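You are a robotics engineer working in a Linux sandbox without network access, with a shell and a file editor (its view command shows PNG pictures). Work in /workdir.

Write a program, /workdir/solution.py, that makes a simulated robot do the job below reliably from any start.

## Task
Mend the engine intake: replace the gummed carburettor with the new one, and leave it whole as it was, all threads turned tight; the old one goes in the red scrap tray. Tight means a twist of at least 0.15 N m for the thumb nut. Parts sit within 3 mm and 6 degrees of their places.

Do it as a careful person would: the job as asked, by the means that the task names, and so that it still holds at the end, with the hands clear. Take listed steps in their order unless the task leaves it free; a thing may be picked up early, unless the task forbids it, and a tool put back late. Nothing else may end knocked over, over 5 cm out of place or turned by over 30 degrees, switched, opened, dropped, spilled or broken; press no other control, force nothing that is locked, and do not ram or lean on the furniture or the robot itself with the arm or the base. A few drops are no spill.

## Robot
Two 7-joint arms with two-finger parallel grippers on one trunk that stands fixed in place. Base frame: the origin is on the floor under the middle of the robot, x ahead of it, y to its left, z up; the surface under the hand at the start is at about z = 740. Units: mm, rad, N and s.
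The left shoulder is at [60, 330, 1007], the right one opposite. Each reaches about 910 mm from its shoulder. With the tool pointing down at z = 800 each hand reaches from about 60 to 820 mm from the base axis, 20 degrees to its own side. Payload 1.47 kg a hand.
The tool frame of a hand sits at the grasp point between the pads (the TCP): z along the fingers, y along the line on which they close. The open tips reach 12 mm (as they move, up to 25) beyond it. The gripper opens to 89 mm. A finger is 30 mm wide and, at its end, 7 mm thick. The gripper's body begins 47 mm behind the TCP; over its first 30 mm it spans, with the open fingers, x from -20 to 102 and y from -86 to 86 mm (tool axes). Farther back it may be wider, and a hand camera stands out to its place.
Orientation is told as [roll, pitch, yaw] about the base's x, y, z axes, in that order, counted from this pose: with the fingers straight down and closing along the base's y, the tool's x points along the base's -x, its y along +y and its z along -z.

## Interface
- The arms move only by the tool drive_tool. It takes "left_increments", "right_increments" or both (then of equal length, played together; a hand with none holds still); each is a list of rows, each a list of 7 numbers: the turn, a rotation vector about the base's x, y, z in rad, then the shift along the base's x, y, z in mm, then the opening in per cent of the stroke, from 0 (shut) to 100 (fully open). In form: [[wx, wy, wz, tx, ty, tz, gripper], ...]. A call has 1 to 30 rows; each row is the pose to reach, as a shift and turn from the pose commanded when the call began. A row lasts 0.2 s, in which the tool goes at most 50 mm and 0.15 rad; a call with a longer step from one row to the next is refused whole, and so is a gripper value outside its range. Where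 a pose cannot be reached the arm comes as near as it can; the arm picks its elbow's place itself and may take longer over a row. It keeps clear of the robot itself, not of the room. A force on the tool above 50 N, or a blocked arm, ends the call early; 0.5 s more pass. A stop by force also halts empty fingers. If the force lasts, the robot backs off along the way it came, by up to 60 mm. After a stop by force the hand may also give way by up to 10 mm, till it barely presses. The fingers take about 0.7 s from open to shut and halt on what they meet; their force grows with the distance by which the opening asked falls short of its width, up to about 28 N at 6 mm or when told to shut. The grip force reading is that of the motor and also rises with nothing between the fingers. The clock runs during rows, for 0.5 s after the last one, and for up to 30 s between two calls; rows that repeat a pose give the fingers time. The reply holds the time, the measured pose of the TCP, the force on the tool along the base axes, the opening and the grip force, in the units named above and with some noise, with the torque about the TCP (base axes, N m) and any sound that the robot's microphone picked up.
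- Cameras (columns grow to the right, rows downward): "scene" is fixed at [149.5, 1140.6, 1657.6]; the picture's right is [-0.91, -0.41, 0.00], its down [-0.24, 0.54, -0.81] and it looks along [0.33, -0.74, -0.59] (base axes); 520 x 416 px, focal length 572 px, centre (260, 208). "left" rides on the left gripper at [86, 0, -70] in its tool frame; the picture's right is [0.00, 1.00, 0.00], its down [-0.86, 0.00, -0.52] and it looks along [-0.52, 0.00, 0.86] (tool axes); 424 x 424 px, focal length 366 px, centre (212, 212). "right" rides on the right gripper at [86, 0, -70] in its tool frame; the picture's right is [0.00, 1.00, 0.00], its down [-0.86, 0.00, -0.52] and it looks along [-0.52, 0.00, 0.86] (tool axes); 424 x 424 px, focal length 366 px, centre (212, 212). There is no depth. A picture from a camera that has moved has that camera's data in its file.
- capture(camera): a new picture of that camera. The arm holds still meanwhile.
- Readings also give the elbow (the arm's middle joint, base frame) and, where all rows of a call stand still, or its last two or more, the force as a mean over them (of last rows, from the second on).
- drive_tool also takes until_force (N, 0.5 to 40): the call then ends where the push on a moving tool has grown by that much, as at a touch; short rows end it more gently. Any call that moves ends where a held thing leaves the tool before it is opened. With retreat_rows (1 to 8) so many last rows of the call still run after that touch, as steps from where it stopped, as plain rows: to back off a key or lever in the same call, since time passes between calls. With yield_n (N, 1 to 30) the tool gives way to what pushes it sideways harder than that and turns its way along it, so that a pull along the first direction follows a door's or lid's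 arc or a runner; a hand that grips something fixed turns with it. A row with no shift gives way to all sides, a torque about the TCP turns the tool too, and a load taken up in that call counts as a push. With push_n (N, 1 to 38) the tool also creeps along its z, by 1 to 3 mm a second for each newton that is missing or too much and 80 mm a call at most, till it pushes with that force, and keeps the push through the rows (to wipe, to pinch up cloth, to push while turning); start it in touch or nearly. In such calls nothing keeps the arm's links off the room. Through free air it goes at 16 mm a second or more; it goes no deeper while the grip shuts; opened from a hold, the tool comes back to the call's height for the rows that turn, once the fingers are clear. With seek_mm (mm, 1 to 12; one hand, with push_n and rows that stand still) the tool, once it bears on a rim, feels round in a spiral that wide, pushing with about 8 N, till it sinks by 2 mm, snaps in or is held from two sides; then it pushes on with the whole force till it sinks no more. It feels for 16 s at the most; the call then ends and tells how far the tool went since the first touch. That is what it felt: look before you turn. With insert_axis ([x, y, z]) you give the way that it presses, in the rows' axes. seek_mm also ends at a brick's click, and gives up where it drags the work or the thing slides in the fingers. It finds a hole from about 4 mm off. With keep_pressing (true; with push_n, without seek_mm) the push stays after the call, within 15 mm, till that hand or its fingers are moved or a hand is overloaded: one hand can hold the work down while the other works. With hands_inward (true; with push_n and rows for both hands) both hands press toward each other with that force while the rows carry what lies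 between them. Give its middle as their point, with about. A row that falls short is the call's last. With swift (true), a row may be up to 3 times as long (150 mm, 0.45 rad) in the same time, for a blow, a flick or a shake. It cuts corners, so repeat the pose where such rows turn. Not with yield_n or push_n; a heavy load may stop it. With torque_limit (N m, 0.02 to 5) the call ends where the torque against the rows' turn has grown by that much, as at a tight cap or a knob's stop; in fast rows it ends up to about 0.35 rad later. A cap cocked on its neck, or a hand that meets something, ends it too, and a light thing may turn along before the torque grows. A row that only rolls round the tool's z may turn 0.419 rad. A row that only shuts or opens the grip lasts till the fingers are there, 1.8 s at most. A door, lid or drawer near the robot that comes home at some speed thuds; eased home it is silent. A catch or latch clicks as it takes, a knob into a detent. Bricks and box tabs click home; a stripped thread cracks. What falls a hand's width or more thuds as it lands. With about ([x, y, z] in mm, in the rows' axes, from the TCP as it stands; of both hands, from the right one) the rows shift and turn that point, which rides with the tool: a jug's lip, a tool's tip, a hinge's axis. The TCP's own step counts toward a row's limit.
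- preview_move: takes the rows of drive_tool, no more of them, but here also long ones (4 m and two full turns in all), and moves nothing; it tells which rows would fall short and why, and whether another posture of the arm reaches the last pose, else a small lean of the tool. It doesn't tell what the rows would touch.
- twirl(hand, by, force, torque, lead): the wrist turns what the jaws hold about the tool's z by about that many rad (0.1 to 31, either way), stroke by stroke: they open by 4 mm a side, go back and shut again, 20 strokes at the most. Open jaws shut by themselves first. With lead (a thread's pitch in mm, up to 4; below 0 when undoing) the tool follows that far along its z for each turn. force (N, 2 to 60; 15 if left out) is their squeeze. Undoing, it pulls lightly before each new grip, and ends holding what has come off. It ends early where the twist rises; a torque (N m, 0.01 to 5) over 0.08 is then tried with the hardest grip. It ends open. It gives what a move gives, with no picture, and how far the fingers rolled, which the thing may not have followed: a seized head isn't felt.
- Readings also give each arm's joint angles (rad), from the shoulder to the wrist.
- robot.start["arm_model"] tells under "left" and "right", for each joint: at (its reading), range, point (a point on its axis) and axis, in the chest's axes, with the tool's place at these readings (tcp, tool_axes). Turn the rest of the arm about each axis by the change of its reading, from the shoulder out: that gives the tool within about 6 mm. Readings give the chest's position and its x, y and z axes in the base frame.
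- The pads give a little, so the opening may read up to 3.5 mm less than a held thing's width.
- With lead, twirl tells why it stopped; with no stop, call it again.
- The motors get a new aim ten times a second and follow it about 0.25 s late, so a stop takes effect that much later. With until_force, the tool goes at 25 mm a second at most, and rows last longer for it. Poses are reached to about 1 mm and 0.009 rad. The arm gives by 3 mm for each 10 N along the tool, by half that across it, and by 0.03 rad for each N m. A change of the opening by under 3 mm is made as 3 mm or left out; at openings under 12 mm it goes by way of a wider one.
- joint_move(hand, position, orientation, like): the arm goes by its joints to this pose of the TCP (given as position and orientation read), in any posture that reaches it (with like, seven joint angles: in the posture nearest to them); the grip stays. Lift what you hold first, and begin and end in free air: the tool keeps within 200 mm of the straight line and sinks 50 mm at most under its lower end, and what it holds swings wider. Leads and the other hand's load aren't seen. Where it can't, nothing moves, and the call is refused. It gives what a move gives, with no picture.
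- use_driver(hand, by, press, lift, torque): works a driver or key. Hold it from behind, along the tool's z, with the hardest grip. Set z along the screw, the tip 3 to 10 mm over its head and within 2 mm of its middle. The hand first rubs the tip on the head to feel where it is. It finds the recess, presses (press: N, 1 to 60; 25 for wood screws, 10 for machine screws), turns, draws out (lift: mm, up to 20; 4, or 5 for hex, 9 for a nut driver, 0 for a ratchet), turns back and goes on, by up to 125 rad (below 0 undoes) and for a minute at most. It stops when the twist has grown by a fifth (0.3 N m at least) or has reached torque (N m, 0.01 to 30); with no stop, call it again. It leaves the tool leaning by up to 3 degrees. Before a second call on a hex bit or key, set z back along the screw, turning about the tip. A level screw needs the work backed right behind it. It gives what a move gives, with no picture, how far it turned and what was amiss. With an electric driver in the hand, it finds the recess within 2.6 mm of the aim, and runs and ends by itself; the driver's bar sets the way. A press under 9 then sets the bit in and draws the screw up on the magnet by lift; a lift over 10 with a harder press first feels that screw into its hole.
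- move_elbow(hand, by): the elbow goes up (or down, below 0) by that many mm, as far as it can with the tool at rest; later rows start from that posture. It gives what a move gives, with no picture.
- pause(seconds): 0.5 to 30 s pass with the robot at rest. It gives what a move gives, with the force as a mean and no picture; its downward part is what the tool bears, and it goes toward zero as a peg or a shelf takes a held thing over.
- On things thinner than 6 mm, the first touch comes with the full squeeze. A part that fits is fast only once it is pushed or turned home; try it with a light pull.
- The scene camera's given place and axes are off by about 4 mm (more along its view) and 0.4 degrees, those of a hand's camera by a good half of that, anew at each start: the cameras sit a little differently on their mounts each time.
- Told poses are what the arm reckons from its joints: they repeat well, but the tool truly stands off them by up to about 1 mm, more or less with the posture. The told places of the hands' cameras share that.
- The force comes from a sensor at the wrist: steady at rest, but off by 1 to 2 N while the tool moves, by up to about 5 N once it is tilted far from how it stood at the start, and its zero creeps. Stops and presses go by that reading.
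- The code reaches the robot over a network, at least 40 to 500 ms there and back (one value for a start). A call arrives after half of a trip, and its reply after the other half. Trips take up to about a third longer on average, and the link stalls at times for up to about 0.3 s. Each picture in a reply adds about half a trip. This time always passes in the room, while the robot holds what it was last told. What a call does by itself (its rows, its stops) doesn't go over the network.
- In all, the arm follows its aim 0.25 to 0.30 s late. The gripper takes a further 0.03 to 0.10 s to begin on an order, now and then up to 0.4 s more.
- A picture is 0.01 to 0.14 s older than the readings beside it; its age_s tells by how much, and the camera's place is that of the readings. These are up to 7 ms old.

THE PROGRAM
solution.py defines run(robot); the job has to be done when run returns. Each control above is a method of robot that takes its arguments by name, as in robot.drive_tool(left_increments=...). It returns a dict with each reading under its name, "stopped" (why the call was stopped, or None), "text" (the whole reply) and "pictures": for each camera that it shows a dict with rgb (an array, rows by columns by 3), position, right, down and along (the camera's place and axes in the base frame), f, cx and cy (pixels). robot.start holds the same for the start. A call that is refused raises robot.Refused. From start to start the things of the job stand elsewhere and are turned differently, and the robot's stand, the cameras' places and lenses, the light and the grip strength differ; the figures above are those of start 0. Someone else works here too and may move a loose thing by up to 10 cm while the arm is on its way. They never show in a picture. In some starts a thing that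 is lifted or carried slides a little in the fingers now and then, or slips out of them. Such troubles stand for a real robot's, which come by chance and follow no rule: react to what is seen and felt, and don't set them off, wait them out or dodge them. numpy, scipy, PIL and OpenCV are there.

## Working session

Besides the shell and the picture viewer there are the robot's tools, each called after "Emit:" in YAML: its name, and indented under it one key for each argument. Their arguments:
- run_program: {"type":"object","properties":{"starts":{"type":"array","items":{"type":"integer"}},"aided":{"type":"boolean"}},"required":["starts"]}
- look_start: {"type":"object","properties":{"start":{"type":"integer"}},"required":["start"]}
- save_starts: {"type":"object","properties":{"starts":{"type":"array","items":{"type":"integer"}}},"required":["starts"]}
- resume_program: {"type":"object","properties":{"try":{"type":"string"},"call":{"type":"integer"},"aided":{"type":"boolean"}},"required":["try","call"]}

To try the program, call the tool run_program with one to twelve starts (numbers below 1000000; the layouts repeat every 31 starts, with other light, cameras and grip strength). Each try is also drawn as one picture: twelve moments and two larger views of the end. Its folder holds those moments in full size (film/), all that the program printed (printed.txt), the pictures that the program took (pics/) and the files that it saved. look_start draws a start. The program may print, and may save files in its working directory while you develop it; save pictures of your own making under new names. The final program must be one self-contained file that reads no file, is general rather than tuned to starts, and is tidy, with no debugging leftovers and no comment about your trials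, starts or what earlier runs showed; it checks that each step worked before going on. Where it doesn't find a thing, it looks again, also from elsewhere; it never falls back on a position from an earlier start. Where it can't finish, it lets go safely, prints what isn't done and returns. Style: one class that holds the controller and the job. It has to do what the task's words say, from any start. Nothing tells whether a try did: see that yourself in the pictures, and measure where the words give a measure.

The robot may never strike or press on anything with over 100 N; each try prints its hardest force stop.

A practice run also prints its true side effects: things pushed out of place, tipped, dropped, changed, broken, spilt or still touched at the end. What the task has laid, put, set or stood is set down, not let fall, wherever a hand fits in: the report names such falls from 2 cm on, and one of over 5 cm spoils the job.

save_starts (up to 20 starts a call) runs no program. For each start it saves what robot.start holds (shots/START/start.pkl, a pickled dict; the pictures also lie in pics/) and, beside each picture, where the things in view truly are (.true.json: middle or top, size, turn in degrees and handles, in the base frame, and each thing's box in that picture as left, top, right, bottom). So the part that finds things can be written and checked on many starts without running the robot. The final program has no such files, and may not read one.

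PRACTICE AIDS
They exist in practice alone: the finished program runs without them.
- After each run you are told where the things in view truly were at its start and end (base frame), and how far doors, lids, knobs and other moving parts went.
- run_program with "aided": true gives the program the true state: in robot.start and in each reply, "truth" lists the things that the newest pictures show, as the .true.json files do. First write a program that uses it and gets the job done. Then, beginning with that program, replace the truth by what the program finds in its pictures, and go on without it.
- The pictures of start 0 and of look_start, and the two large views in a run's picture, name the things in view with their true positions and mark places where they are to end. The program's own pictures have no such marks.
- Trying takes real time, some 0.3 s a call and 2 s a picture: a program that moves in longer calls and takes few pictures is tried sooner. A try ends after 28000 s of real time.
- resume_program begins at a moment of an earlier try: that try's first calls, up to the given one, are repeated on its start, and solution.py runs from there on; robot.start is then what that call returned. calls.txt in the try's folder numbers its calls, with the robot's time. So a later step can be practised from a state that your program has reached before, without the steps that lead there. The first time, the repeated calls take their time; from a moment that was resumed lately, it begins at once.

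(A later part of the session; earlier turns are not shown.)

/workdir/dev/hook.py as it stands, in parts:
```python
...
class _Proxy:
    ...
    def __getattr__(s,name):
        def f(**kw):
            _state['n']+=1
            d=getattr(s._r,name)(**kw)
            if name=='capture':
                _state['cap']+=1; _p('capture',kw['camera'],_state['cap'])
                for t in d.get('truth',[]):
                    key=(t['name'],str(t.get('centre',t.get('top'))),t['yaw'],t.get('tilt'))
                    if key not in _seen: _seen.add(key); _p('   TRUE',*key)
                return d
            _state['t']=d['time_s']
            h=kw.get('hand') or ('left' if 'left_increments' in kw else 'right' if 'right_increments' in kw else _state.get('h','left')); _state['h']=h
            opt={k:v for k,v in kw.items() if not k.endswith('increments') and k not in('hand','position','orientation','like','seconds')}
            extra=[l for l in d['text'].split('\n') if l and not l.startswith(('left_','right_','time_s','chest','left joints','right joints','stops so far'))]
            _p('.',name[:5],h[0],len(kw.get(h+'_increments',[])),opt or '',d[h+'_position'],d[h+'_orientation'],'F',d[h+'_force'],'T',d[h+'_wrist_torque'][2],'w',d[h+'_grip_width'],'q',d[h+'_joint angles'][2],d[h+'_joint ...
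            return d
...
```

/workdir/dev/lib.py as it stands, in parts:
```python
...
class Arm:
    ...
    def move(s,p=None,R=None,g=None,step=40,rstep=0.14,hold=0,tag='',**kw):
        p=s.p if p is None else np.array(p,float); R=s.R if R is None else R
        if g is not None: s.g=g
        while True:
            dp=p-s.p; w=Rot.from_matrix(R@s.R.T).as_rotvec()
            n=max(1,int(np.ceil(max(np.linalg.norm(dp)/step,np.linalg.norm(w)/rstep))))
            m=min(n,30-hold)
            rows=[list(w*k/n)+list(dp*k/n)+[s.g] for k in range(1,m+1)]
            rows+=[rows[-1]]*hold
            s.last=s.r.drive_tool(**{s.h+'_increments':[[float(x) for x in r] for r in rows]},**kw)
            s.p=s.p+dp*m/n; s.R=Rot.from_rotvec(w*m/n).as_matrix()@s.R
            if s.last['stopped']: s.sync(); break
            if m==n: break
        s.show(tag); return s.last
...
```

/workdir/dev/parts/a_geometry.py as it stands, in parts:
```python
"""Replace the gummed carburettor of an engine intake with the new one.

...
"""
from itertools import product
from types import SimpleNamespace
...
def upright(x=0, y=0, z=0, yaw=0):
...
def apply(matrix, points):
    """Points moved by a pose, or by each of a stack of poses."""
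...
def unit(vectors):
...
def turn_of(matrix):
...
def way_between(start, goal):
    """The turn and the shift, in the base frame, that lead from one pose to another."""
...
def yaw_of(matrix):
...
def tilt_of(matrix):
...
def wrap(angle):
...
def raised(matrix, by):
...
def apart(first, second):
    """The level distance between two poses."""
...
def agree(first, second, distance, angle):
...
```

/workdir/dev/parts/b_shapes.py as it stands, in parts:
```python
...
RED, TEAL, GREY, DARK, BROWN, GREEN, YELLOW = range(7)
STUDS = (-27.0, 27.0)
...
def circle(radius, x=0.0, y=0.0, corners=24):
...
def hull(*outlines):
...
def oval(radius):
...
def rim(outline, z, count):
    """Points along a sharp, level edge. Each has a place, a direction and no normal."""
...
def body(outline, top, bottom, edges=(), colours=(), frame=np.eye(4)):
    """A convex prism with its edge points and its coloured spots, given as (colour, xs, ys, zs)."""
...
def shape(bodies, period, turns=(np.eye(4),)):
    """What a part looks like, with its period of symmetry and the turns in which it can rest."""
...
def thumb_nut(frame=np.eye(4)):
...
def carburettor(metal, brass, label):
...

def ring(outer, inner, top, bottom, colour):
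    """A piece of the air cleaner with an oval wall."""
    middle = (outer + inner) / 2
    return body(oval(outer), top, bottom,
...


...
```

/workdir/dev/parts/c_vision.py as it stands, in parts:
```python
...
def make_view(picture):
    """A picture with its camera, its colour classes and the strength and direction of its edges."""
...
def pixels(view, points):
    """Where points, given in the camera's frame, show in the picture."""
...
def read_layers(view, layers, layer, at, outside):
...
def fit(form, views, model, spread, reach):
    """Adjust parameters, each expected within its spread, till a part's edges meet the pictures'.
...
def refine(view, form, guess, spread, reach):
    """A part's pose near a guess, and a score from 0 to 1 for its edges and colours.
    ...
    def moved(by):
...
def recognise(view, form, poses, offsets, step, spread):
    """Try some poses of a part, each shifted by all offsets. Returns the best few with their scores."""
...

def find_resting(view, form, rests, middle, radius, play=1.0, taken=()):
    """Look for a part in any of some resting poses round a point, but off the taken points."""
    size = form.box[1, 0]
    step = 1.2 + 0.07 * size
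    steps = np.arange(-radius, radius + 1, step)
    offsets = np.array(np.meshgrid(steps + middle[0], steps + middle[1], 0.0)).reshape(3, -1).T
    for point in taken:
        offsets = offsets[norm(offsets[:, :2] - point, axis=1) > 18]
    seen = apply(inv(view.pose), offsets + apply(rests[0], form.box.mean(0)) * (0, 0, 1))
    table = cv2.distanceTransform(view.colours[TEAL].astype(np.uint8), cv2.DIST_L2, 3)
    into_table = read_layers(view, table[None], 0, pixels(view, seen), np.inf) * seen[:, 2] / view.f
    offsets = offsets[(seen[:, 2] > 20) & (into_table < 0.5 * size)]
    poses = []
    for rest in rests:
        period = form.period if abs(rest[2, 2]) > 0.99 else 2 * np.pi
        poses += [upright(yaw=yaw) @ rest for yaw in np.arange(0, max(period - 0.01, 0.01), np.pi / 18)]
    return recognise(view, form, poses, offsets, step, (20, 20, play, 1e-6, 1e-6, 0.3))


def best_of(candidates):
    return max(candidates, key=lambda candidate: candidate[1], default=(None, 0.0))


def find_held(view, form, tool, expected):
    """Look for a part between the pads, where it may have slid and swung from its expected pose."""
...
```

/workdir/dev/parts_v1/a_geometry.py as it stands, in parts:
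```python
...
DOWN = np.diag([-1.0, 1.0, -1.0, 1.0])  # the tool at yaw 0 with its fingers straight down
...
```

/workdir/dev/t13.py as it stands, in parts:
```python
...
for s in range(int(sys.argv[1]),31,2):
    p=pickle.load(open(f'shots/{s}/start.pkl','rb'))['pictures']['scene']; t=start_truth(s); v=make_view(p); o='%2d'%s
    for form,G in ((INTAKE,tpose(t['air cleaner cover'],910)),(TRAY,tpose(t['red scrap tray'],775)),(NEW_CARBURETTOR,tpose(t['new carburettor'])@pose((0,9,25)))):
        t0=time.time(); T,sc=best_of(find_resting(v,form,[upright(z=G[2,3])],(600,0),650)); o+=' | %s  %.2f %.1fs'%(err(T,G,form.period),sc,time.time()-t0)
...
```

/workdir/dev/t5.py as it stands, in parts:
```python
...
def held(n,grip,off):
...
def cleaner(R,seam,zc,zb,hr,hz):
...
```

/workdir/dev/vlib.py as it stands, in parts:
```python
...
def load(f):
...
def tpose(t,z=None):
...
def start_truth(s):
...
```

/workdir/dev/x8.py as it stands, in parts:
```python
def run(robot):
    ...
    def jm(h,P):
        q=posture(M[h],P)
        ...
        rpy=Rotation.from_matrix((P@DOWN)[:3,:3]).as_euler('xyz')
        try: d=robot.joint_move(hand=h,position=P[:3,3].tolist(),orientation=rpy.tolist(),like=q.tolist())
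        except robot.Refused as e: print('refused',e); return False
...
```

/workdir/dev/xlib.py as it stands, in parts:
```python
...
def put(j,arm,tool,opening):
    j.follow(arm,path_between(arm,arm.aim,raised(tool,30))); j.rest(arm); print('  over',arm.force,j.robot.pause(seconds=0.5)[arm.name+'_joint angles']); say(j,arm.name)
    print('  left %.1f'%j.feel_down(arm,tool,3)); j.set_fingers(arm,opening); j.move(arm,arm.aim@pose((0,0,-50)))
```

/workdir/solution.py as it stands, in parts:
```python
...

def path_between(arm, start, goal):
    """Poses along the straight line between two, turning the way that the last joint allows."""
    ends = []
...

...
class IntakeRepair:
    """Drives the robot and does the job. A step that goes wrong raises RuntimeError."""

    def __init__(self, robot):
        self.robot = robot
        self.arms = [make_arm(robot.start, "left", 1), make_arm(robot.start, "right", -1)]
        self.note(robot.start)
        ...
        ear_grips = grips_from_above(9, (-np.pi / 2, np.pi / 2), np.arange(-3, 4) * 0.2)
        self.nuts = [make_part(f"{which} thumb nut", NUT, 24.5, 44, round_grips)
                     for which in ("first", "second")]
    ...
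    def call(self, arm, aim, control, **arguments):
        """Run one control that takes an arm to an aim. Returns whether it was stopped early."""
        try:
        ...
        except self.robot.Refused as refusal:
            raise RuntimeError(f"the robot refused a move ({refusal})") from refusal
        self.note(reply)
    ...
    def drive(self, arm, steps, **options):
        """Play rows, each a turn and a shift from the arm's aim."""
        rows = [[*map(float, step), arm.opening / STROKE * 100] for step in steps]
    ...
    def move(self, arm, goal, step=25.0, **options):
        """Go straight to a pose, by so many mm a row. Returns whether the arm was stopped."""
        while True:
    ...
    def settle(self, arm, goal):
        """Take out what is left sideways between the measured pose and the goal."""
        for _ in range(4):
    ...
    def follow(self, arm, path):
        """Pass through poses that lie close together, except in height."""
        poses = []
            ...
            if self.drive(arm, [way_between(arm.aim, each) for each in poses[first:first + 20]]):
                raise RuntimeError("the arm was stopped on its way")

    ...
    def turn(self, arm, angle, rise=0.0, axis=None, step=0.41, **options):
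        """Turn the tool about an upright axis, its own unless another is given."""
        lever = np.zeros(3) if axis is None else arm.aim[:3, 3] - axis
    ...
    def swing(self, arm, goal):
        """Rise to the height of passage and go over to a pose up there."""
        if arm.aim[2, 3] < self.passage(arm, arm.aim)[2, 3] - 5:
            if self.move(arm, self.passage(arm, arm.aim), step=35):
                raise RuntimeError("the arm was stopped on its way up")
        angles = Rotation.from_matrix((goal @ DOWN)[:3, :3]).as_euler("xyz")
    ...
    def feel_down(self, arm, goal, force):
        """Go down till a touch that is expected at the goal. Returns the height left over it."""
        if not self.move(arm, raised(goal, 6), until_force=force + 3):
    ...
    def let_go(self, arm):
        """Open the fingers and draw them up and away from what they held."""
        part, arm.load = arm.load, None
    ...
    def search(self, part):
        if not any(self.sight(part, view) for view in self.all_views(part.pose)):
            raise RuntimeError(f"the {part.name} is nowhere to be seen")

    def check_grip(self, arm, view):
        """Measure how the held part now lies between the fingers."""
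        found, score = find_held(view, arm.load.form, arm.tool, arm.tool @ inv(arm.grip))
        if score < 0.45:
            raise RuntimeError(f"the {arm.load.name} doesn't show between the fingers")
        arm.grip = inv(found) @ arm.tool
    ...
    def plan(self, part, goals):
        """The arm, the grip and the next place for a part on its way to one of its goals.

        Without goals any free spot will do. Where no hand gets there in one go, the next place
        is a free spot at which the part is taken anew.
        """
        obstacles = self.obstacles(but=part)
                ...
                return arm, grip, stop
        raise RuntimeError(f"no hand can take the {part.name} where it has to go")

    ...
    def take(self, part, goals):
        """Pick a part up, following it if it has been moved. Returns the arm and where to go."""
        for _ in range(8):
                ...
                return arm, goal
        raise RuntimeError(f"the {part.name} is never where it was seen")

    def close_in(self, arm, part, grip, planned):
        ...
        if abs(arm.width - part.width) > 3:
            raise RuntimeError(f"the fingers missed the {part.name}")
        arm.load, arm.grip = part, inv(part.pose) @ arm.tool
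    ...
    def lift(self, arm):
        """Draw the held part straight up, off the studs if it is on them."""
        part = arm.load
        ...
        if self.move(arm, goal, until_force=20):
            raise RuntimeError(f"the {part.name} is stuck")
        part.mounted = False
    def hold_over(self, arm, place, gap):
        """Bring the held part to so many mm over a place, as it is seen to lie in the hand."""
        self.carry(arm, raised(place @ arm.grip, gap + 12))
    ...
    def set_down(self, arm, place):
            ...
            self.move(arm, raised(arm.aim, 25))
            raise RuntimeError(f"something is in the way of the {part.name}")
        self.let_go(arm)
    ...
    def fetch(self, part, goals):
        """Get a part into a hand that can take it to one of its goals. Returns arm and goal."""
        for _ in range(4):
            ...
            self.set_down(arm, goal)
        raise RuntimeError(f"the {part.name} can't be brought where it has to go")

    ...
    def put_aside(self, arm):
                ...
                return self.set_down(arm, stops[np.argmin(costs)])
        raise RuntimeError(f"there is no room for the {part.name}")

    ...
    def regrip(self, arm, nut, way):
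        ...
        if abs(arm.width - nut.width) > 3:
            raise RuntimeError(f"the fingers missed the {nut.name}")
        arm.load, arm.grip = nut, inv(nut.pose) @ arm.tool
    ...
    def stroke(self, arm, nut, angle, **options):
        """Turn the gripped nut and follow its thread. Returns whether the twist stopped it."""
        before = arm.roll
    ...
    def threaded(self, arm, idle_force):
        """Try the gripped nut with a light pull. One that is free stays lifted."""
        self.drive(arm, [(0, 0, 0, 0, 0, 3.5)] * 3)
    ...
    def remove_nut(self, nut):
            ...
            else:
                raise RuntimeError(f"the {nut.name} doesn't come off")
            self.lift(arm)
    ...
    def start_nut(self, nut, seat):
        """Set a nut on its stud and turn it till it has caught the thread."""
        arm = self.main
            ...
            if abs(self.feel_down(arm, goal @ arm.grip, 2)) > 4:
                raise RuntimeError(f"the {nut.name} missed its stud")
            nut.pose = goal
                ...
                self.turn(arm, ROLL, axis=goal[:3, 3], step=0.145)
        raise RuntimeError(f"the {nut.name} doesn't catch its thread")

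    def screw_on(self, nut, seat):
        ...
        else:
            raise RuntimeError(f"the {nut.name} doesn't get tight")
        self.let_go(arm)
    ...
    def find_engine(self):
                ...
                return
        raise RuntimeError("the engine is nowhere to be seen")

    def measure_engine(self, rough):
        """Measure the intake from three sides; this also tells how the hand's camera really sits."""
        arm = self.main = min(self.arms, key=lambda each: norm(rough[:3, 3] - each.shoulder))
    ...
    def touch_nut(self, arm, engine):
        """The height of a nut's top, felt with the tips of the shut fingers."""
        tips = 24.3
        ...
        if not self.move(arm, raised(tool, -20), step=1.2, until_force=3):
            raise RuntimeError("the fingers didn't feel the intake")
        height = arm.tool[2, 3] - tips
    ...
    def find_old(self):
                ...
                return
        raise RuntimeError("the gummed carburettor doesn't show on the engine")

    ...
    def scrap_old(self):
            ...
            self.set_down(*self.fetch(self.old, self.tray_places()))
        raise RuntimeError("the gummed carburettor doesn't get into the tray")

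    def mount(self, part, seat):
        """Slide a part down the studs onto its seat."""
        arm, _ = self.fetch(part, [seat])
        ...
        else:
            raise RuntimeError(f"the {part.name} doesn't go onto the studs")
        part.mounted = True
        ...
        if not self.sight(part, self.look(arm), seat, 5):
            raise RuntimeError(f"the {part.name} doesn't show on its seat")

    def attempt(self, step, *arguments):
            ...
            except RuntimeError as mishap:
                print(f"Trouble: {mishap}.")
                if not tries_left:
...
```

```bash
cd /workdir && cat > dev/parts/d_arms.py <<'EOF'
# ---------------------------------------------------------------------------------------- arms

STROKE = 89.0
UPPER_ARM, FOREARM, HAND, WRIST_OFFSET = 297.7, 351.1, 247.0, 76.0
REACH = 636.0  # from the shoulder to the wrist, a little short of full stretch
ROLL = 2.8  # the usable range of the last joint, either way
GRIPPER_CORNERS = np.array([*product((-20, 102), (-86, 86), (-47,)), (-45, -86, -77), (-45, 86, -77)])


def make_arm(start, name, side):
    shoulder = np.array(start["arm_model"][name]["point"][0]) @ np.array(start["chest axes"])
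    return SimpleNamespace(name=name, side=side, shoulder=shoulder + start["chest position"],
                           opening=STROKE, load=None, parked=False)


def wrist_of(arm, tool):
    """The wrist's place as seen from the shoulder, and the way in which the hand stands off it."""
    fingers = tool[..., :3, 2]
    hub = tool[..., :3, 3] - HAND * fingers - arm.shoulder
    spoke = unit(hub - dot(hub, fingers)[..., None] * fingers)
    return hub - WRIST_OFFSET * spoke, spoke


def roll_of(arm, tool):
    """The angle of the last joint at a pose of the tool."""
    _, spoke = wrist_of(arm, tool)
    return arm.side * np.arctan2(dot(spoke, tool[..., :3, 1]), dot(spoke, tool[..., :3, 0]))


def rolled_to(arm, tool, roll):
    """The pose turned about the fingers till the last joint is at an angle."""
    return tool @ upright(yaw=arm.side * (roll_of(arm, tool) - roll))


def pointing_down(arm, point, roll):
    return rolled_to(arm, pose(point) @ DOWN, roll)


def posture(arm, tool):
    """Rough joint angles for a pose of the tool, with the elbow straight above the arm's line."""
    wrist, _ = wrist_of(arm, tool)
    span = min(norm(wrist), REACH)
    lift = np.arccos((UPPER_ARM ** 2 + span ** 2 - FOREARM ** 2) / (2 * UPPER_ARM * span))
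    bend = np.arccos((span ** 2 - UPPER_ARM ** 2 - FOREARM ** 2) / (2 * UPPER_ARM * FOREARM))
    shoulder, elbow = np.arccos(wrist[2] / norm(wrist)) - lift - 0.172, bend + 0.395
    lean = np.arcsin(tool[:2, 2] @ unit(wrist[:2]))
    return [-arm.side * np.arctan2(wrist[1], wrist[0]), shoulder, 0.0, elbow, 0.0,
            np.pi - lean - shoulder - elbow, roll_of(arm, tool)]


def strain(arm, tool):
    """How awkward a pose of the tool is for an arm: 0 at best, infinite if it is out of reach."""
    wrist, _ = wrist_of(arm, tool)
    span, lean = norm(wrist, axis=-1), tilt_of(tool @ DOWN)
    roll = abs(roll_of(arm, tool)) + 0.3 * lean
    along_arm = abs(dot(tool[..., :2, 2], unit(wrist[..., :2])))
    cost = (0.05 * roll + 2 * np.maximum(roll - 2.3, 0) + np.maximum(span - 600, 0) / 40
            + 2 * lean * (1 + lean) + 10 * np.maximum(along_arm - 0.5, 0))
    cramped = norm(wrist[..., :2], axis=-1) < 150
    return np.where((span > REACH) | cramped | (roll > ROLL + 0.05), np.inf, cost)


def within_reach(arm, tool):
    """The pose itself, or the nearest one toward the shoulder that the arm reaches."""
    while norm(wrist_of(arm, tool)[0]) > REACH:
        tool = upright(*3 * unit(arm.shoulder[:2] - tool[:2, 3])) @ tool
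    return tool


def path_between(arm, start, goal):
    """Poses along the straight line between two, turning the way that the last joint allows."""
    rolls = arm.roll + wrap(roll_of(arm, start) - arm.roll), roll_of(arm, goal)
    ends = np.array([(*tool[:3, 3], *turn_of(tool[:3, 2], -np.eye(3)[2]), roll)
                     for tool, roll in zip((start, goal), rolls)])
    change = ends[1] - ends[0]
    count = int(max(norm(change[:3]) / 25, norm(change[3:]) / 0.11 + norm(change[:2]) / 50)) + 2
    return [rolled_to(arm, pose(step[:3], step[3:6]) @ DOWN, step[6])
            for step in np.linspace(*ends, count)]


def opening_for(width):
    return np.minimum(width + 20, 85.0)


def tips_at(opening):
    """How far the finger tips reach beyond the TCP."""
    return np.sqrt(55 ** 2 - (opening / 2 - 9) ** 2) - 30


def underside(tool, width):
    """The height of the hand's lowest point; the gripper's body counts with a margin."""
    x, y, z = np.moveaxis(tool[..., 2, :3], -1, 0)
    fingers = z * tips_at(width) - 15 * abs(x) - (width / 2 + 8) * abs(y)
    return tool[..., 2, 3] + np.minimum(fingers, (tool[..., 2, :3] @ GRIPPER_CORNERS.T).min(-1) - 8)


def clearance(tool, width, points):
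    """The distance to the nearest point from a hand whose fingers close on a width."""
    x, y, z = np.moveaxis(apply(inv(tool), points).astype(np.float32), -1, 0)
    y, width = abs(y), np.float32(width)[..., None]
    outside = opening_for(width) / 2 + np.where(z < -15, 20, 8)
    fingers = np.maximum.reduce([abs(x) - 15, width / 2 - y, y - outside, z - tips_at(width), -47 - z])
    gripper = np.maximum.reduce([x - 102, np.where(z < -77, -45, -20) - x, y - 86, z + 47, -250 - z])
    wrist = np.sqrt(x * x + y * y + (z + HAND) ** 2) - 140
    return np.minimum.reduce([fingers, gripper, wrist]).min(-1, initial=200)


# --------------------------------------------------------------------------------------- parts

# Heights over the top of the air cleaner.
PASSAGE, NUT_TOP, STUD_TOP, CARBURETTOR_TOP, TABLE_TOP = 130.0, 18.0, 7.5, -44.0, -170.0
THREAD = 6.0  # how far a nut rides up its stud before it is free
PITCH = 1.0
TIGHT = 0.25  # N m

ENGINE_POINTS = np.array([*product(np.linspace(-46, 46, 7), (-32, 32), (-108, -135)),
                          *product((-46, 46), (-16, 0, 16), (-108, -135)),
                          *product((-30, -15, 0, 15, 30), (-55, 55), (-122,)),
                          *product((0,), (-70, 70), (-128,)),
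                          *product(np.linspace(-85, 85, 9), np.linspace(-60, 60, 7), (-168,)),
                          *product(STUDS, (0,), np.linspace(-94, STUD_TOP, 8))])


def grips_round(frame, width, depth, effort=0.0, leans=np.arange(36) * np.pi / 18, slide=0.0):
    """Ways to grip across the y axis of a frame, with the tips so deep beyond its origin.

    Each has the tool's pose in the part's frame, the width between the pads and how much less it
    is liked than the best.
    """
    tips = pose((slide, 0, depth - tips_at(width)))
    return [SimpleNamespace(pose=frame @ pose(turn=(0, lean, 0)) @ upright(yaw=yaw) @ DOWN @ tips,
                            width=width, effort=effort) for lean in leans for yaw in (0, np.pi)]


def nut_grips():
    return [grip for yaw in np.arange(6) * np.pi / 6 for slide in (0, -6, 6)
            for grip in grips_round(upright(z=-6.5, yaw=yaw), 24.7, 7.4, abs(slide) / 12, slide=slide)]


def carburettor_grips():
    """By the ears of the top flange or of both, by the flanges' faces, and over the bowl."""
    return [*grips_round(upright(z=-3, yaw=np.pi / 2), 72, 6, leans=np.arange(-3, 4) * np.pi / 18),
            *grips_round(upright(z=-25, yaw=np.pi / 2), 72, 20, 0.7),
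            *grips_round(upright(z=-10, yaw=np.pi / 2), 72, 14, 2.0),
            *grips_round(upright(z=-40, yaw=np.pi / 2), 72, 14, 2.0),
            *grips_round(pose((0, 0, -25), (np.pi / 2, 0, 0)), 50, 8, 1.0),
            *grips_round(pose((0, -9, -25)), 68, 14, 4.0)]


def side_grips(width, depth):
    return grips_round(np.eye(4), width, depth, leans=(0,))


def make_part(name, forms, grips=(), squeeze=0.0):
    """A loose thing that looks like one of some shapes. The fingers are told to shut to squeeze."""
    return SimpleNamespace(name=name, forms=forms, form=forms[0], grips=grips, squeeze=squeeze,
                           pose=None, seat=None, lost=True, mounted=False)


def heights_of(form, place):
    """The heights of a shape's lowest and highest points."""
    heights = apply(place, form.corners)[:, 2]
    return heights.min(), heights.max()


def alike(found, known, period):
    """Of the poses that look the same as the one found, the one turned most like a known pose."""
    if known is None or found[:3, 2] @ known[:3, 2] < 0.9:
        return found
    turn = yaw_of(inv(found) @ known)
    return found @ upright(yaw=round(turn / period) * period if period else turn)


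EOF
python3 - <<'EOF'
s=open('dev/parts/d_arms.py').read()
s=s.replace('''    ends = np.array([(*tool[:3, 3], *turn_of(tool[:3, 2], -np.eye(3)[2]), roll)
                     for tool, roll in zip((start, goal), rolls)])
''','''    ends = np.array([(*tool[:3, 3], *lean_of(tool), roll) for tool, roll in zip((start, goal), rolls)])
''').replace('''def path_between(''','''def lean_of(tool):
    """The turn that takes fingers which point straight down to those of a pose."""
    return unit(np.cross(tool[:3, 2], (0, 0, 1))) * tilt_of(tool @ DOWN)


def path_between(''')
open('dev/parts/d_arms.py','w').write(s)

s=open('dev/parts/b_shapes.py').read()
a=s.index('def ring('); 
s=s[:a]+'''def ring(outer, inner, top, colour):
    """A piece of the air cleaner that stands on the filter base and has an oval wall."""
    middle = (outer + inner) / 2
    return body(oval(outer), top, -39,
                [rim(oval(outer), top, 72), rim(oval(inner), top, 56), rim(oval(outer), -39, 48)],
                [(colour, (-20, 0, 20), (-middle, middle), (top,)),
                 (colour, (-27 - middle, 27 + middle), (0,), (top,))])


COVER = body(oval(29.7), 0, -39, [rim(oval(29.7), 0, 112), rim(oval(29.7), -39.2, 64),
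                                  *(rim(circle(3.5, x), -0.3, 16) for x in STUDS)],
             [(RED, (-40, -15, 15, 40), (-19, 19), (0,))])
FOAM, ELEMENT, COLLAR = ring(26.5, 21.5, -6, YELLOW), ring(21, 14, -3, BROWN), ring(13.5, 11, -27, DARK)
PLATE = body(oval(29.7), -39, -44, [rim(oval(29.7), z, 72) for z in (-39, -44)],
             [(DARK, (-20, 0, 20), (-24, -17.5, 17.5, 24), (-39,)), (DARK, (-51, 51), (0,), (-39,))])
TRAY_OUTLINE = hull(*(circle(10, x, y) for x in (-65, 65) for y in (-50, 50)))

NUT = shape(thumb_nut(), 0, [pose(turn=(0, turn, 0)) for turn in (0, 0.7, np.pi / 2, np.pi)])
CLEANER = shape([COVER, body(oval(29.7), -39, -44)], np.pi)
STACKS = [shape([PLATE, *rings], np.pi) for rings in ([COLLAR], [ELEMENT], [ELEMENT, FOAM])]
INTAKE = shape([COVER, *thumb_nut(upright(STUDS[0], 0, 18)), *thumb_nut(upright(STUDS[1], 0, 18))], np.pi)
OLD_CARBURETTOR = carburettor(BROWN, BROWN, RED)
NEW_CARBURETTOR = carburettor(GREY, YELLOW, GREEN)
TRAY = shape([body(TRAY_OUTLINE, 0, -35, [rim(TRAY_OUTLINE, 0, 96), rim(TRAY_OUTLINE, -35, 48)],
                   [(RED, (-60, -30, 30, 60), (-45, 0, 45), (0,))])], np.pi)


'''
open('dev/parts/b_shapes.py','w').write(s)

s=open('dev/parts/c_vision.py').read()
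a=s.index('def find_resting'); b=s.index('def best_of')
s=s[:a]+'''def find_resting(view, form, rests, middle, radius, play=1.0, taken=()):
    """Look for a part in any of some resting poses round a point, but off the taken points."""
    size, level = form.box[1, 0], apply(rests[0], form.box.mean(0))[2]
    grain = norm(view.pose[:3, 3] - (*middle, level)) / view.f
    step = max(1.2 + 0.07 * size, 2 * grain)
    steps = np.arange(-radius, radius + 1, step)
    offsets = np.array(np.meshgrid(steps + middle[0], steps + middle[1], 0.0)).reshape(3, -1).T
    for point in taken:
        offsets = offsets[norm(offsets[:, :2] - point, axis=1) > 18]
    seen = apply(inv(view.pose), offsets + (0, 0, level))
    table = view.colours[TEAL].astype(np.uint8)
    depths = np.array([cv2.distanceTransform(mask, cv2.DIST_L2, 3) for mask in (table, 1 - table)])
    inside, outside = (read_layers(view, depths, layer, pixels(view, seen), np.inf) * seen[:, 2] / view.f
                       for layer in (0, 1))
    offsets = offsets[(seen[:, 2] > 20) & (inside < 0.5 * size) & (outside < size + max(200 - radius, 40))]
    poses = []
    for rest in rests:
        period = form.period if abs(rest[2, 2]) > 0.99 else 2 * np.pi
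        poses += [upright(yaw=yaw) @ rest for yaw in np.arange(0, max(period - 0.01, 0.01), np.pi / 18)]
    return recognise(view, form, poses, offsets, step, (20, 20, play, 1e-6, 1e-6, 0.3))


'''+s[b:]
open('dev/parts/c_vision.py','w').write(s)
EOF
(python3 dev/t13.py 0 > view/o0.txt & python3 dev/t13.py 1 > view/o1.txt; wait); sort -n view/o0.txt view/o1.txt | cut -c1-200 | head -32
```

```text
 0 |    5.5    5.3   0.5    0.2  0.57 3.7s |    3.3    4.8  -1.4    0.1  0.73 0.8s |    4.7    3.7   0.3    0.2  0.50 6.6s
 1 |  -16.4    2.2  -0.6    0.4  0.55 3.7s |  -22.0    3.3  -1.3    1.5  0.72 0.9s |  -93.9 -157.3  -0.2 -116.0  0.34 5.7s
 2 |    1.3   -0.0   2.1    0.2  0.58 2.0s |    1.3    1.0  -1.1    0.4  0.79 0.6s |    0.7    0.5   0.7    0.3  0.49 7.2s
 3 |   -8.3    2.9   0.6    0.3  0.64 2.9s |   -8.4    7.3  -0.9   -0.0  0.71 0.7s | -726.8 -318.7  -0.4  119.8  0.31 4.6s
 4 |   -3.1    4.0   0.0   -0.2  0.58 4.0s |   -5.6    7.2  -0.6    0.8  0.77 0.8s |   -3.3   10.9  -0.4    5.6  0.43 6.5s
 5 |   -3.6    2.3   1.7   -0.2  0.57 2.4s |   -3.5    4.6  -1.6   -0.3  0.81 0.6s |   -3.4    3.0   0.2    0.0  0.68 7.4s
 6 |   -7.3   -3.4  -0.4   -0.0  0.56 4.4s |  144.8 -234.1  -0.4   24.7  0.30 0.8s |  248.4 -156.0   0.2   11.8  0.35 7.7s
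 7 |    6.4    1.7   0.6   -0.6  0.64 1.9s |    8.3    4.0  -1.7    0.7  0.47 0.6s |    9.8    3.3  -0.1   -0.1  0.45 8.4s
 8 |    5.7   10.7   0.3   -0.3  0.54 3.1s |   -3.4  -24.1   0.3    4.3  0.62 0.6s |   10.6    5.1  -0.2   33.6  0.37 5.2s
 9 |   -7.4    2.9   0.2    0.7  0.64 3.5s |  -10.7    5.6  -1.1   -0.2  0.68 0.7s |   -8.6    3.6   0.4    1.3  0.42 5.7s
10 |    3.7    6.2   1.8    0.1  0.58 2.4s |    6.4   13.2  -0.3    1.6  0.69 0.7s |  -96.8 -182.7   0.4   -3.2  0.37 6.6s
11 |    5.0    1.9   0.3    0.1  0.64 2.9s |    3.9    2.5  -1.6    1.6  0.76 0.9s |    5.6    0.6   0.2   -0.8  0.49 9.6s
12 |  -11.1    3.0  -0.1    0.3  0.73 2.1s |  -34.0 -317.3   0.3   38.7  0.31 0.7s |  441.1   18.7  -0.3    9.2  0.33 10.1s
13 |   -1.5   -7.8  -0.8   -0.3  0.60 2.4s |   -1.7  -10.3  -1.5    1.5  0.68 0.9s |  -38.4 -167.3   0.1    3.5  0.36 9.0s
14 |   10.6    2.0   1.1    0.1  0.57 3.8s |   10.2    4.4  -1.8    0.2  0.84 0.8s |   11.4    3.2   0.5    1.3  0.44 6.7s
15 |   -8.8    5.4  -0.0   -0.0  0.67 4.8s |  -10.7    0.7  -1.4   -1.3  0.69 0.9s |   -6.4    2.0  -0.6    3.2  0.52 12.4s
16 |   -4.0   -2.7  -0.4   -0.4  0.52 2.9s |   -3.3    3.0  -1.1   -0.5  0.80 0.8s |   -2.4   -1.1  -0.2   -0.7  0.51 4.8s
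17 |    4.0    7.1   0.6   -0.6  0.66 5.3s |    4.7   16.5  -0.7   -0.2  0.86 0.7s |    4.9   10.3  -0.4   -0.1  0.55 7.9s
18 |    9.5   -6.8   1.9   -0.2  0.61 3.8s |   10.6   -7.7  -0.4    0.2  0.78 0.7s |   10.6   -6.5  -0.1   -1.1  0.55 6.6s
19 |  -10.9   -0.5   0.4    0.1  0.64 2.3s |    8.9 -262.1  -0.2   16.6  0.35 0.5s |  -11.4    2.5  -0.3 -179.9  0.37 5.9s
20 |   -8.1    2.9  -1.4    0.3  0.71 1.8s |  -37.9  -29.8  -0.3   18.0  0.47 0.5s |  309.5   11.5  -0.1   78.8  0.41 8.8s
21 |    9.1    0.4   1.7    0.3  0.71 2.0s |    6.7    0.1  -1.3    0.9  0.80 0.6s |    9.7   -1.1  -0.4   -0.1  0.67 8.8s
22 |    7.4   -4.4   0.7   -0.2  0.58 3.0s |    9.2   -7.3   0.6   -0.1  0.72 0.7s |   10.0   -2.7  -0.1   -1.3  0.49 6.5s
23 |   -3.9    5.4  -0.1    0.2  0.61 3.5s |   -6.3    4.8  -1.4    0.2  0.72 0.8s |   -3.8    4.9   0.1    1.2  0.50 7.2s
24 |    1.6   -2.1  -0.5   -0.4  0.70 5.7s |    2.0   -4.5  -1.5    0.7  0.70 0.7s |    1.2   -3.8  -0.1   -0.2  0.44 12.9s
25 |   -2.4   -1.1   0.6    0.9  0.59 2.6s |   -5.5    3.5  -0.7    0.7  0.69 0.7s |   -1.1    1.4  -0.7   -2.0  0.41 5.6s
26 |   -0.2    8.9   0.1    0.1  0.62 3.8s |    2.2    5.3   0.2    0.6  0.74 0.7s |   -0.8    6.3  -0.2  -32.0  0.35 6.5s
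27 |   -1.6  -10.7  -2.0   -0.1  0.57 3.3s |   -5.5  -17.8  -1.3   -0.7  0.74 0.7s |  -14.7 -174.6   0.2 -132.3  0.37 5.9s
28 |   -1.3   12.3   0.6    0.4  0.60 3.1s |   -2.0   11.3  -2.2   -0.2  0.73 0.7s |   -0.3   10.5  -0.0   -0.3  0.50 9.1s
29 |  -10.7   -0.2   0.7    0.7  0.60 3.5s |  -10.1    0.4  -1.2   -0.9  0.75 0.9s | -111.6 -133.5  -0.3   13.5  0.40 8.7s
30 |   21.0   14.1   0.7   -0.0  0.64 3.1s |   23.6   20.6  -0.1    1.4  0.66 0.7s |   22.5   16.5   0.1    2.5  0.40 6.4s
```

```bash
cd /workdir && python3 - <<'EOF'
s=open('dev/parts/d_arms.py').read()
s=s.replace('''opening=STROKE, load=None, parked=False)''','''opening=STROKE, load=None, held=STROKE, parked=False)''')
s=s.replace('''    return [SimpleNamespace(pose=frame @ pose(turn=(0, lean, 0)) @ upright(yaw=yaw) @ DOWN @ tips,
                            width=width, effort=effort) for lean in leans for yaw in (0, np.pi)]
''','''    return [(frame @ pose(turn=(0, lean, 0)) @ upright(yaw=yaw) @ DOWN @ tips, width, effort)
            for lean in leans for yaw in (0, np.pi)]
''')
s=s.replace('''def make_part(name, forms, grips=(), squeeze=0.0):
    """A loose thing that looks like one of some shapes. The fingers are told to shut to squeeze."""
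    return SimpleNamespace(name=name, forms=forms, form=forms[0], grips=grips, squeeze=squeeze,
                           pose=None, seat=None, lost=True, mounted=False)
''','''def grip_table(grips):
    return np.array(grips, [("pose", float, (4, 4)), ("width", float), ("effort", float)])


def make_part(name, forms, grips, squeeze=0.0):
    """A loose thing that looks like one of some shapes. The fingers are told to shut to squeeze."""
    return SimpleNamespace(name=name, forms=forms, form=forms[0], grips=grip_table(grips),
                           squeeze=squeeze, pose=None, seat=None, lost=True, mounted=False)
''')
s=s.replace('''TIGHT = 0.25  # N m
''','''TIGHT = 0.25  # N m
NUT_GRIP = upright(z=11) @ DOWN
''')
open('dev/parts/d_arms.py','w').write(s)
s=open('dev/parts/a_geometry.py').read()
s=s.replace('from itertools import product','from itertools import islice, product')
open('dev/parts/a_geometry.py','w').write(s)
EOF
cat > dev/parts/e_job.py <<'EOF'
# ----------------------------------------------------------------------------------------- job

LIKELY, SURE = 0.33, 0.45  # the scores that are worth a close look, and that count as a sighting
REGRIP = 4.0  # the cost of setting a part down and taking it anew
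CELL = 10.0
CELLS = np.stack(np.mgrid[200:951:CELL, -800:801:CELL], -1)


class IntakeRepair:
    """Drives the robot and does the job.

    A step that goes wrong raises RuntimeError and is tried again; a thing that is nowhere to be
    found raises LookupError, which ends the job.
    """

    def __init__(self, robot):
        self.robot = robot
        self.arms = [make_arm(robot.start, "left", 1), make_arm(robot.start, "right", -1)]
        self.note(robot.start)
        for arm in self.arms:
            arm.aim = arm.tool
            arm.mount = inv(arm.tool) @ make_view(robot.start["pictures"][arm.name]).pose
        self.main = self.arms[0]  # the arm that works on the engine
        self.engine = None  # the pose of the air cleaner when it is fitted
        self.table = 740.0
        self.bare = np.zeros(CELLS.shape[:2], bool)  # where the table was seen to be free

        self.nuts = [make_part(f"{which} thumb nut", [NUT], nut_grips()) for which in ("first", "second")]
        self.old = make_part("gummed carburettor", [OLD_CARBURETTOR], carburettor_grips())
        self.new = make_part("new carburettor", [NEW_CARBURETTOR], carburettor_grips())
        self.tray = make_part("scrap tray", [TRAY], [])
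        self.cleaner = make_part("air cleaner", [CLEANER], side_grips(59.5, 47.5))
        # The pieces of the air cleaner are handled singly only if it comes apart.
        self.cover = make_part("air cleaner cover", [shape([COVER], np.pi)], side_grips(59.5, 30))
        self.base = make_part("filter base", STACKS, side_grips(59.5, 47.5))
        self.filters = [make_part("paper element", [shape([ELEMENT], np.pi)], side_grips(42.2, 22)),
                        make_part("foam ring", [shape([FOAM], np.pi)], side_grips(50.5, 26), 48)]
        self.parts = [*self.nuts, self.old, self.new, self.tray,
                      self.cleaner, self.cover, self.base, *self.filters]

    # ---------------------------------------------------------------------------------- moving

    def note(self, reply):
        for arm in self.arms:
            turn = Rotation.from_euler("xyz", reply[arm.name + "_orientation"]).as_rotvec()
            arm.tool = pose(reply[arm.name + "_position"], turn) @ DOWN
            arm.force = reply[arm.name + "_force"][2]
            arm.twist = reply[arm.name + "_wrist_torque"][2]
            arm.width = reply[arm.name + "_grip_width"]
            arm.roll = reply[arm.name + "_joint angles"][6]

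    def call(self, arm, aim, control, **arguments):
        """Run one control that takes an arm to an aim. Returns whether it was stopped early."""
        try:
            reply = getattr(self.robot, control)(**arguments)
        except self.robot.Refused as refusal:
            raise RuntimeError(f"the robot refused a move ({refusal})") from refusal
        self.note(reply)
        arm.aim = arm.tool if reply["stopped"] or "push_n" in arguments else aim
        if arm.load and arm.width < arm.held - 8:
            part, arm.load = arm.load, None
            part.pose, part.lost, part.mounted = arm.tool @ inv(arm.grip), True, False
            raise RuntimeError(f"the {part.name} slipped out of the fingers")
        return bool(reply["stopped"])

    def drive(self, arm, steps, **options):
        """Play rows, each a turn and a shift from the arm's aim."""
        rows = [[*map(float, step), float(arm.opening) / STROKE * 100] for step in steps]
        aim = pose(turn=rows[-1][:3]) @ arm.aim
        aim[:3, 3] = arm.aim[:3, 3] + rows[-1][3:6]
        return self.call(arm, aim, "drive_tool", **{arm.name + "_increments": rows}, **options)

    def move(self, arm, goal, step=25.0, **options):
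        """Go straight to a pose, by so many mm a row. Returns whether the arm was stopped."""
        while True:
            way = way_between(arm.aim, goal)
            count = int(max(norm(way[:3]) / 0.14, norm(way[3:]) / step)) + 1
            steps = [way * row / count for row in range(1, min(count, 30) + 1)]
            stopped = self.drive(arm, steps, **options)
            if stopped or count <= 30:
                return stopped

    def reach(self, arm, goal, **options):
        """Go straight to a pose where nothing should be met."""
        if self.move(arm, goal, **options) or not agree(arm.tool, goal, 8, 0.1):
            arm.aim = arm.tool
            raise RuntimeError("the hand didn't get where it was sent")

    def settle(self, arm, goal):
        """Take out what is left sideways between the measured pose and the goal."""
        for _ in range(4):
            if apart(arm.tool, goal) > 0.5:
                self.move(arm, upright(*0.6 * (goal - arm.tool)[:2, 3]) @ arm.aim)

    def feel_down(self, arm, goal, force):
        """Go down till a touch that is expected at the goal. Returns the height left over it."""
        if not self.move(arm, raised(goal, 6), until_force=force + 3):
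            self.move(arm, raised(goal, -10), step=1.2, until_force=force)
        return arm.tool[2, 3] - goal[2, 3]

    def follow(self, arm, path):
        """Pass through poses that lie close together, except in height."""
        poses = []
        for before, after in zip([arm.aim, *path], path):
            count = int(norm(after[:3, 3] - before[:3, 3]) / 30) + 1
            poses += [pose((before - after)[:3, 3] * left / count) @ after
                      for left in reversed(range(count))]
        for first in range(0, len(poses), 16):
            if self.drive(arm, [way_between(arm.aim, each) for each in poses[first:first + 16]]):
                raise RuntimeError("the arm was stopped on its way")

    def carry(self, arm, goal):
        """Take the load to a pose or over it, as low as what stands on the way allows."""
        obstacles = self.obstacles(but=arm.load)
        path = path_between(arm, arm.aim, self.cleared(arm, goal, obstacles))
        first, last = path[0][2, 3], path[-1][2, 3]
        heights = [self.cleared(arm, raised(tool, min(first, last) - tool[2, 3]), obstacles)[2, 3]
                   for tool in path]
        heights[0], heights[-1] = max(heights[0], first), last
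        heights = np.minimum(np.maximum.accumulate(heights), np.maximum.accumulate(heights[::-1])[::-1])
        self.follow(arm, [within_reach(arm, raised(tool, height - tool[2, 3]))
                          for tool, height in zip(path, maximum_filter1d(heights, 3))])

    def turn(self, arm, angle, rise=0.0, axis=None, step=0.41, **options):
        """Turn the tool about an upright axis, its own unless another is given."""
        lever = np.zeros(3) if axis is None else arm.aim[:3, 3] - axis
        shares = np.linspace(0, 1, int(abs(angle) / step) + 2)[1:]
        return self.drive(arm, [(0, 0, share * angle,
                                 *apply(upright(z=share * rise, yaw=share * angle), lever) - lever)
                                for share in shares], **options)

    def set_fingers(self, arm, opening):
        arm.opening = opening
        self.drive(arm, [np.zeros(6)])

    def rest(self, arm):
        self.call(arm, arm.aim, "pause", seconds=0.5)

    def passage(self, arm, tool):
        """The pose over a given one from which the hand clears all on the table."""
        height = self.table - TABLE_TOP + PASSAGE
        return within_reach(arm, raised(tool, max(height - tool[2, 3], 0)))

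    def swing(self, arm, goal):
        """Rise to the height of passage and go over to a pose up there."""
        if arm.aim[2, 3] < self.passage(arm, arm.aim)[2, 3] - 5:
            if self.move(arm, self.passage(arm, arm.aim), step=35):
                raise RuntimeError("the arm was stopped on its way up")
        angles = Rotation.from_matrix((goal @ DOWN)[:3, :3]).as_euler("xyz")
        if self.call(arm, goal, "joint_move", hand=arm.name, position=goal[:3, 3].tolist(),
                     orientation=angles.tolist(), like=list(map(float, posture(arm, goal)))):
            raise RuntimeError("the arm was stopped on its way")

    def park(self, arm):
        if not arm.parked:
            self.swing(arm, upright(250, 480 * arm.side, self.table + 390, 1.2 * arm.side) @ DOWN)
            arm.parked = True

    def go_to(self, arm, tool, opening):
        """Bring an empty hand to a pose from above, with the other arm out of the way."""
        for other in self.arms:
            if other is not arm:
                self.park(other)
        arm.parked = False
        self.swing(arm, self.passage(arm, tool))
        arm.opening = opening
        self.reach(arm, within_reach(arm, tool))

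    # ---------------------------------------------------------------------------------- seeing

    def look(self, arm):
        self.rest(arm)
        view = make_view(self.robot.capture(camera=arm.name)["pictures"][arm.name])
        view.pose = arm.tool @ arm.mount
        self.map_table(view)
        return view

    def look_at_scene(self):
        for arm in self.arms:
            self.park(arm)
        view = make_view(self.robot.capture(camera="scene")["pictures"]["scene"])
        self.map_table(view)
        return view

    def looks_at(self, point, height):
        """Pictures of a point by the nearer hand from about so high over it, the best side first."""
        arm = min(self.arms, key=lambda each: norm(point - each.shoulder))
        obstacles, options = self.obstacles(), []
        for roll in (-2.5, -0.85, 0.85, 2.5):
            tool = pointing_down(arm, point + (0, 0, height), roll) @ pose((0.6 * height - 44, 0, 0))
            tool = within_reach(arm, self.cleared(arm, tool, obstacles, 35))
            x, y, depth = apply(inv(tool @ arm.mount), point)
            options.append((np.hypot(x, y) / depth + depth / 500 + 0.05 * strain(arm, tool), tool))
        for cost, tool in sorted(options, key=lambda option: option[0]):
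            if cost < np.inf:
                self.go_to(arm, tool, STROKE)
                yield self.look(arm)

    def wide_views(self, last=None):
        """Pictures, one after another, of the table round a place and then of all of it."""
        if last is not None:
            yield from islice(self.looks_at(np.r_[last[:2, 3], self.table], 300), 1)
        yield self.look_at_scene()
        for x, y in ((400, 150), (400, 450), (720, 450), (720, 150),
                     (720, -150), (720, -450), (400, -450), (400, -150)):
            yield from islice(self.looks_at(np.array([x, y, self.table]), 300), 1)
        if last is not None:
            yield from islice(self.looks_at(np.r_[self.engine[:2, 3], self.table], 300), 4)

    def map_table(self, view):
        cells = apply(inv(view.pose), np.dstack([CELLS, np.full(CELLS.shape[:2], self.table)]))
        self.bare |= read_layers(view, view.colours, TEAL, pixels(view, cells), 0) > 0

    def doubt_table(self, point):
        self.bare &= norm(CELLS - point, axis=2) > 80

    def on_engine(self, place):
        return apart(place, self.engine) < 65 and place[2, 3] > self.table + 100

    def floor_at(self, part, place):
        """The height of what a part rests on at a place."""
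        x, y, _ = (inv(self.engine) @ place)[:3, 3]
        if self.on_engine(place):
            on_stud = part.form is NUT and np.hypot(abs(x) - STUDS[1], y) < 6
            return heights_of(part.form, part.seat)[0] + THREAD * on_stud
        if part is not self.tray and self.in_tray(place):
            return self.table + 4
        return self.table + 6 * (abs(x) < 85 and abs(y) < 60)

    def in_tray(self, place):
        return not self.tray.lost and (abs((inv(self.tray.pose) @ place)[:2, 3]) < (72, 57)).all()

    def candidates(self, part, view, near, radius):
        """What may be a part round a place in a picture: (pose, score, shape), the best first."""
        floor = self.floor_at(part, near)
        twins = [other.pose[:2, 3] for other in self.parts
                 if other is not part and not other.lost and np.allclose(other.form.box, part.form.box)]
        found = [(*each, form) for form in part.forms for each in find_resting(
            view, form, [raised(rest, floor) for rest in form.rests], near[:2, 3], radius, taken=twins)]
        side_up = np.zeros(3) if part.lost else part.pose[2, :3]
        return sorted(found, key=lambda each: -each[1] * (1.1 if each[0][2, :3] @ side_up > 0.9 else 1))

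    def sight(self, part, view, near, radius):
        """Note a part's pose if a close picture shows it round a place. Returns whether it does."""
        place, score, form = [*self.candidates(part, view, near, radius), (near, 0.0, part.form)][0]
        leaning, better = refine(view, form, place, (5, 5, 5, 0.15, 0.15, 0.15), 4)
        if better > 1.2 * score:
            place, score = leaning, better
        else:
            place = raised(place, self.floor_at(part, place) - heights_of(form, place)[0])
        part.lost = score < SURE
        if not part.lost:
            part.form, part.pose = form, alike(place, part.pose, form.period)
            part.mounted = (part.seat is not None
                            and agree(alike(place, part.seat, form.period), part.seat, 5, 0.15))
        return not part.lost

    def look_for(self, part, near, radius=45, sides=1):
        """Take a close look round a place, from up to so many sides, for a part."""
        views = self.looks_at(apply(near, part.form.box.mean(0)), 110 + part.form.box[1, 0])
        return any(self.sight(part, view, near, radius) for view in islice(views, sides))

    def spot(self, part, view, decoys):
        """Take a close look at what may be a part in a wide picture. Returns whether it is."""
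        eye, along = view.pose[:3, 3], view.pose[:3, 2]
        distance = (self.table - eye[2]) / along[2]
        middle, limit = pose(eye + along * distance), len(decoys) + 2
        for place, score, _ in self.candidates(part, view, middle, min(0.8 * distance, 750)):
            if score > LIKELY and len(decoys) < limit and all(apart(place, each) > 30 for each in decoys):
                decoys.append(place)
                if self.look_for(part, place, sides=1 if score < SURE else 2):
                    return True
        return False

    def search(self, part):
        """Look for a part where it was last, then everywhere. Returns whether it was found."""
        last, decoys = part.pose, []
        if last is not None and part.seat is not None and apart(last, self.engine) < 90:
            if self.look_for(part, raised(self.engine, part.seat[2, 3] - self.engine[2, 3]), 60, 2):
                return True
        views = self.wide_views(self.engine if last is None else last)
        if any(self.spot(part, view, decoys) for view in views):
            return True
        part.pose = None
        return False

    def locate(self, part):
        if part.lost and not self.search(part):
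            raise LookupError(f"the {part.name} is nowhere to be seen")

    def review(self, part):
        """Make sure that a part still is where it was, or find it anew."""
        if not part.lost:
            self.look_for(part, part.pose)
        self.locate(part)

    def check_grip(self, arm):
        """Measure how the held part now lies between the fingers."""
        view = self.look(arm)
        found, score = find_held(view, arm.load.form, arm.tool, arm.tool @ inv(arm.grip))
        if score < LIKELY:
            raise RuntimeError(f"the {arm.load.name} doesn't show between the fingers")
        arm.grip = inv(found) @ arm.tool

    # -------------------------------------------------------------------------------- planning

    def obstacles(self, but=None):
        """Points on all known things, and high up over the parts of the table that were never seen."""
        things = [part for part in self.parts if not part.lost]
        hidden = CELLS[::2, ::2][cv2.erode(1 - self.bare.astype(np.uint8), np.ones((9, 9)))[::2, ::2] > 0]
        for part in things:
            hidden = hidden[norm(hidden - part.pose[:2, 3], axis=1) > 45 + 1.5 * part.form.box[1, 0]]
        points = [apply(part.pose, part.form.edges[::2, 0]) for part in things if part is not but]
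        if self.engine is not None:
            hidden = hidden[norm(hidden - self.engine[:2, 3], axis=1) > 160]
            points.append(apply(self.engine, ENGINE_POINTS))
        layers = self.table + np.resize((265, 60, 265, 160), len(hidden))
        return np.vstack([*points, np.c_[hidden, layers]])

    def cleared(self, arm, tool, obstacles, margin=12):
        """A pose, raised till the hand and its load are clear of the table and of all on it."""
        obstacles = obstacles[norm(obstacles[:, :2] - tool[:2, 3], axis=1) < 420]
        while True:
            room = min(clearance(tool, arm.held, obstacles), underside(tool, arm.held) - self.table)
            if arm.load:
                form, place = arm.load.form, tool @ inv(arm.grip)
                points = apply(inv(place), obstacles)
                room = min(room, heights_of(form, place)[0] - self.table,
                           np.maximum(form.box[0] - points, points - form.box[1]).max(1).min(initial=200))
            if room >= margin:
                return tool
            tool = raised(tool, 6)

    def costs(self, place, grips, obstacles):
        """How awkward it is for each arm to hold a part at a place with each grip, if it can at all."""
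        fitted, tools = self.on_engine(place), place @ grips["pose"]
        gap = underside(tools, grips["width"]) - self.table
        able = (tilt_of(tools @ DOWN) < (0.15 if fitted else 1.25)) & (abs(tools[:, 2, 1]) < 0.25) & (gap > -4)
        tools, near = tools[able], norm(obstacles[:, :2] - place[:2, 3], axis=1) < 420
        room = clearance(tools, grips["width"][able], obstacles[near])
        cost = grips["effort"][able] + np.maximum(15 - room, 0) / 5 + np.maximum(-gap[able], 0)
        costs = np.full((len(self.arms), len(grips)), np.inf)
        for arm, row in zip(self.arms, costs):
            if arm is self.main or not fitted:
                wrist = wrist_of(arm, tools)[0][:, 2] + arm.shoulder[2] - self.table
                total = cost + np.maximum(strain(arm, tools), strain(arm, raised(tools, 50)))
                row[able] = np.where((room > -3) & (wrist > 130), total, np.inf)
        return costs

    def free_spots(self, part):
        """For one spot of bare table after another, the poses in which a part can rest there.

        Roomy spots near the engine come first.
        """
        bare = cv2.morphologyEx(self.bare.astype(np.uint8), cv2.MORPH_CLOSE, np.ones((5, 5)))
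        room = cv2.distanceTransform(np.pad(bare, 1), cv2.DIST_L2, 5)[1:-1, 1:-1] * CELL
        room = np.minimum(room, norm(CELLS - self.engine[:2, 3], axis=2) - 70)
        for other in self.parts:
            if other is not part and not other.lost:
                room = np.minimum(room, norm(CELLS - other.pose[:2, 3], axis=2) - other.form.box[1, 0] + 15)
        span = norm(CELLS - self.main.shoulder[:2], axis=2)
        merit = np.minimum(room, 125) - 0.15 * norm(CELLS - self.engine[:2, 3], axis=2)
        merit[(room < part.form.box[1, 0] + 45) | (span < 330) | (span > 620)] = -np.inf
        while merit.max() > -np.inf:
            cell = CELLS[np.unravel_index(merit.argmax(), merit.shape)]
            merit[norm(CELLS - cell, axis=2) < 50] = -np.inf
            yield [upright(*cell, self.table, yaw) @ rest
                   for rest in part.form.rests for yaw in np.arange(12) * np.pi / 6]

    def plan(self, part, goals):
        """The arm, the grip and the next place for a part on its way to one of its goals.

        Without goals any free spot will do. Where no hand gets there in one go, or the part lies
        on its side, the next place is a free spot at which it is taken anew.
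        """
        obstacles = self.obstacles(but=part)
        first, *last = (self.costs(place, part.grips, obstacles) for place in [part.pose, *goals])
        options = []
        if goals and tilt_of(part.pose) < 0.2 and (first + last).min() < np.inf:
            options.append((first + last, goals))
        elif first.min() < np.inf:
            for stops in self.free_spots(part):
                between = np.array([self.costs(stop, part.grips, obstacles) for stop in stops])
                onward = (between + np.min(last, 0)).min((1, 2)) if goals else np.zeros(len(stops))
                onward[tilt_of(np.array(stops)) > 0.2] = np.inf
                for _ in range(4):
                    by_grip = (between + onward[:, None, None]).min(0)
                    onward = np.minimum(onward, (between + by_grip).min((1, 2)) + REGRIP)
                total = first + between + onward[:, None, None] + 0.4 * len(options)
                if total.min() < np.inf:
                    options.append((total, stops))
                if len(options) == 4:
                    break
        if not options:
            part.lost = True
            raise RuntimeError(f"no hand can take the {part.name} where it has to go")
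        total, places = min(options, key=lambda option: option[0].min())
        place, arm, grip = np.unravel_index(total.argmin(), total.shape)
        return self.arms[arm], part.grips[grip], places[place]

    # -------------------------------------------------------------------------------- handling

    def take(self, part, goals=()):
        """Pick a part up, following it if it has been moved. Returns the arm and where to go."""
        for _ in range(6):
            self.locate(part)
            arm, grip, goal = self.plan(part, goals)
            planned, tool = part.pose, part.pose @ grip["pose"]
            hover = max(heights_of(part.form, planned)[1] + 25 - underside(tool, grip["width"]), 45)
            arm.held = grip["width"]
            try:
                self.go_to(arm, raised(tool, hover), opening_for(arm.held))
                if self.sight(part, self.look(arm), planned, 25) and agree(part.pose, planned, 12, 0.2):
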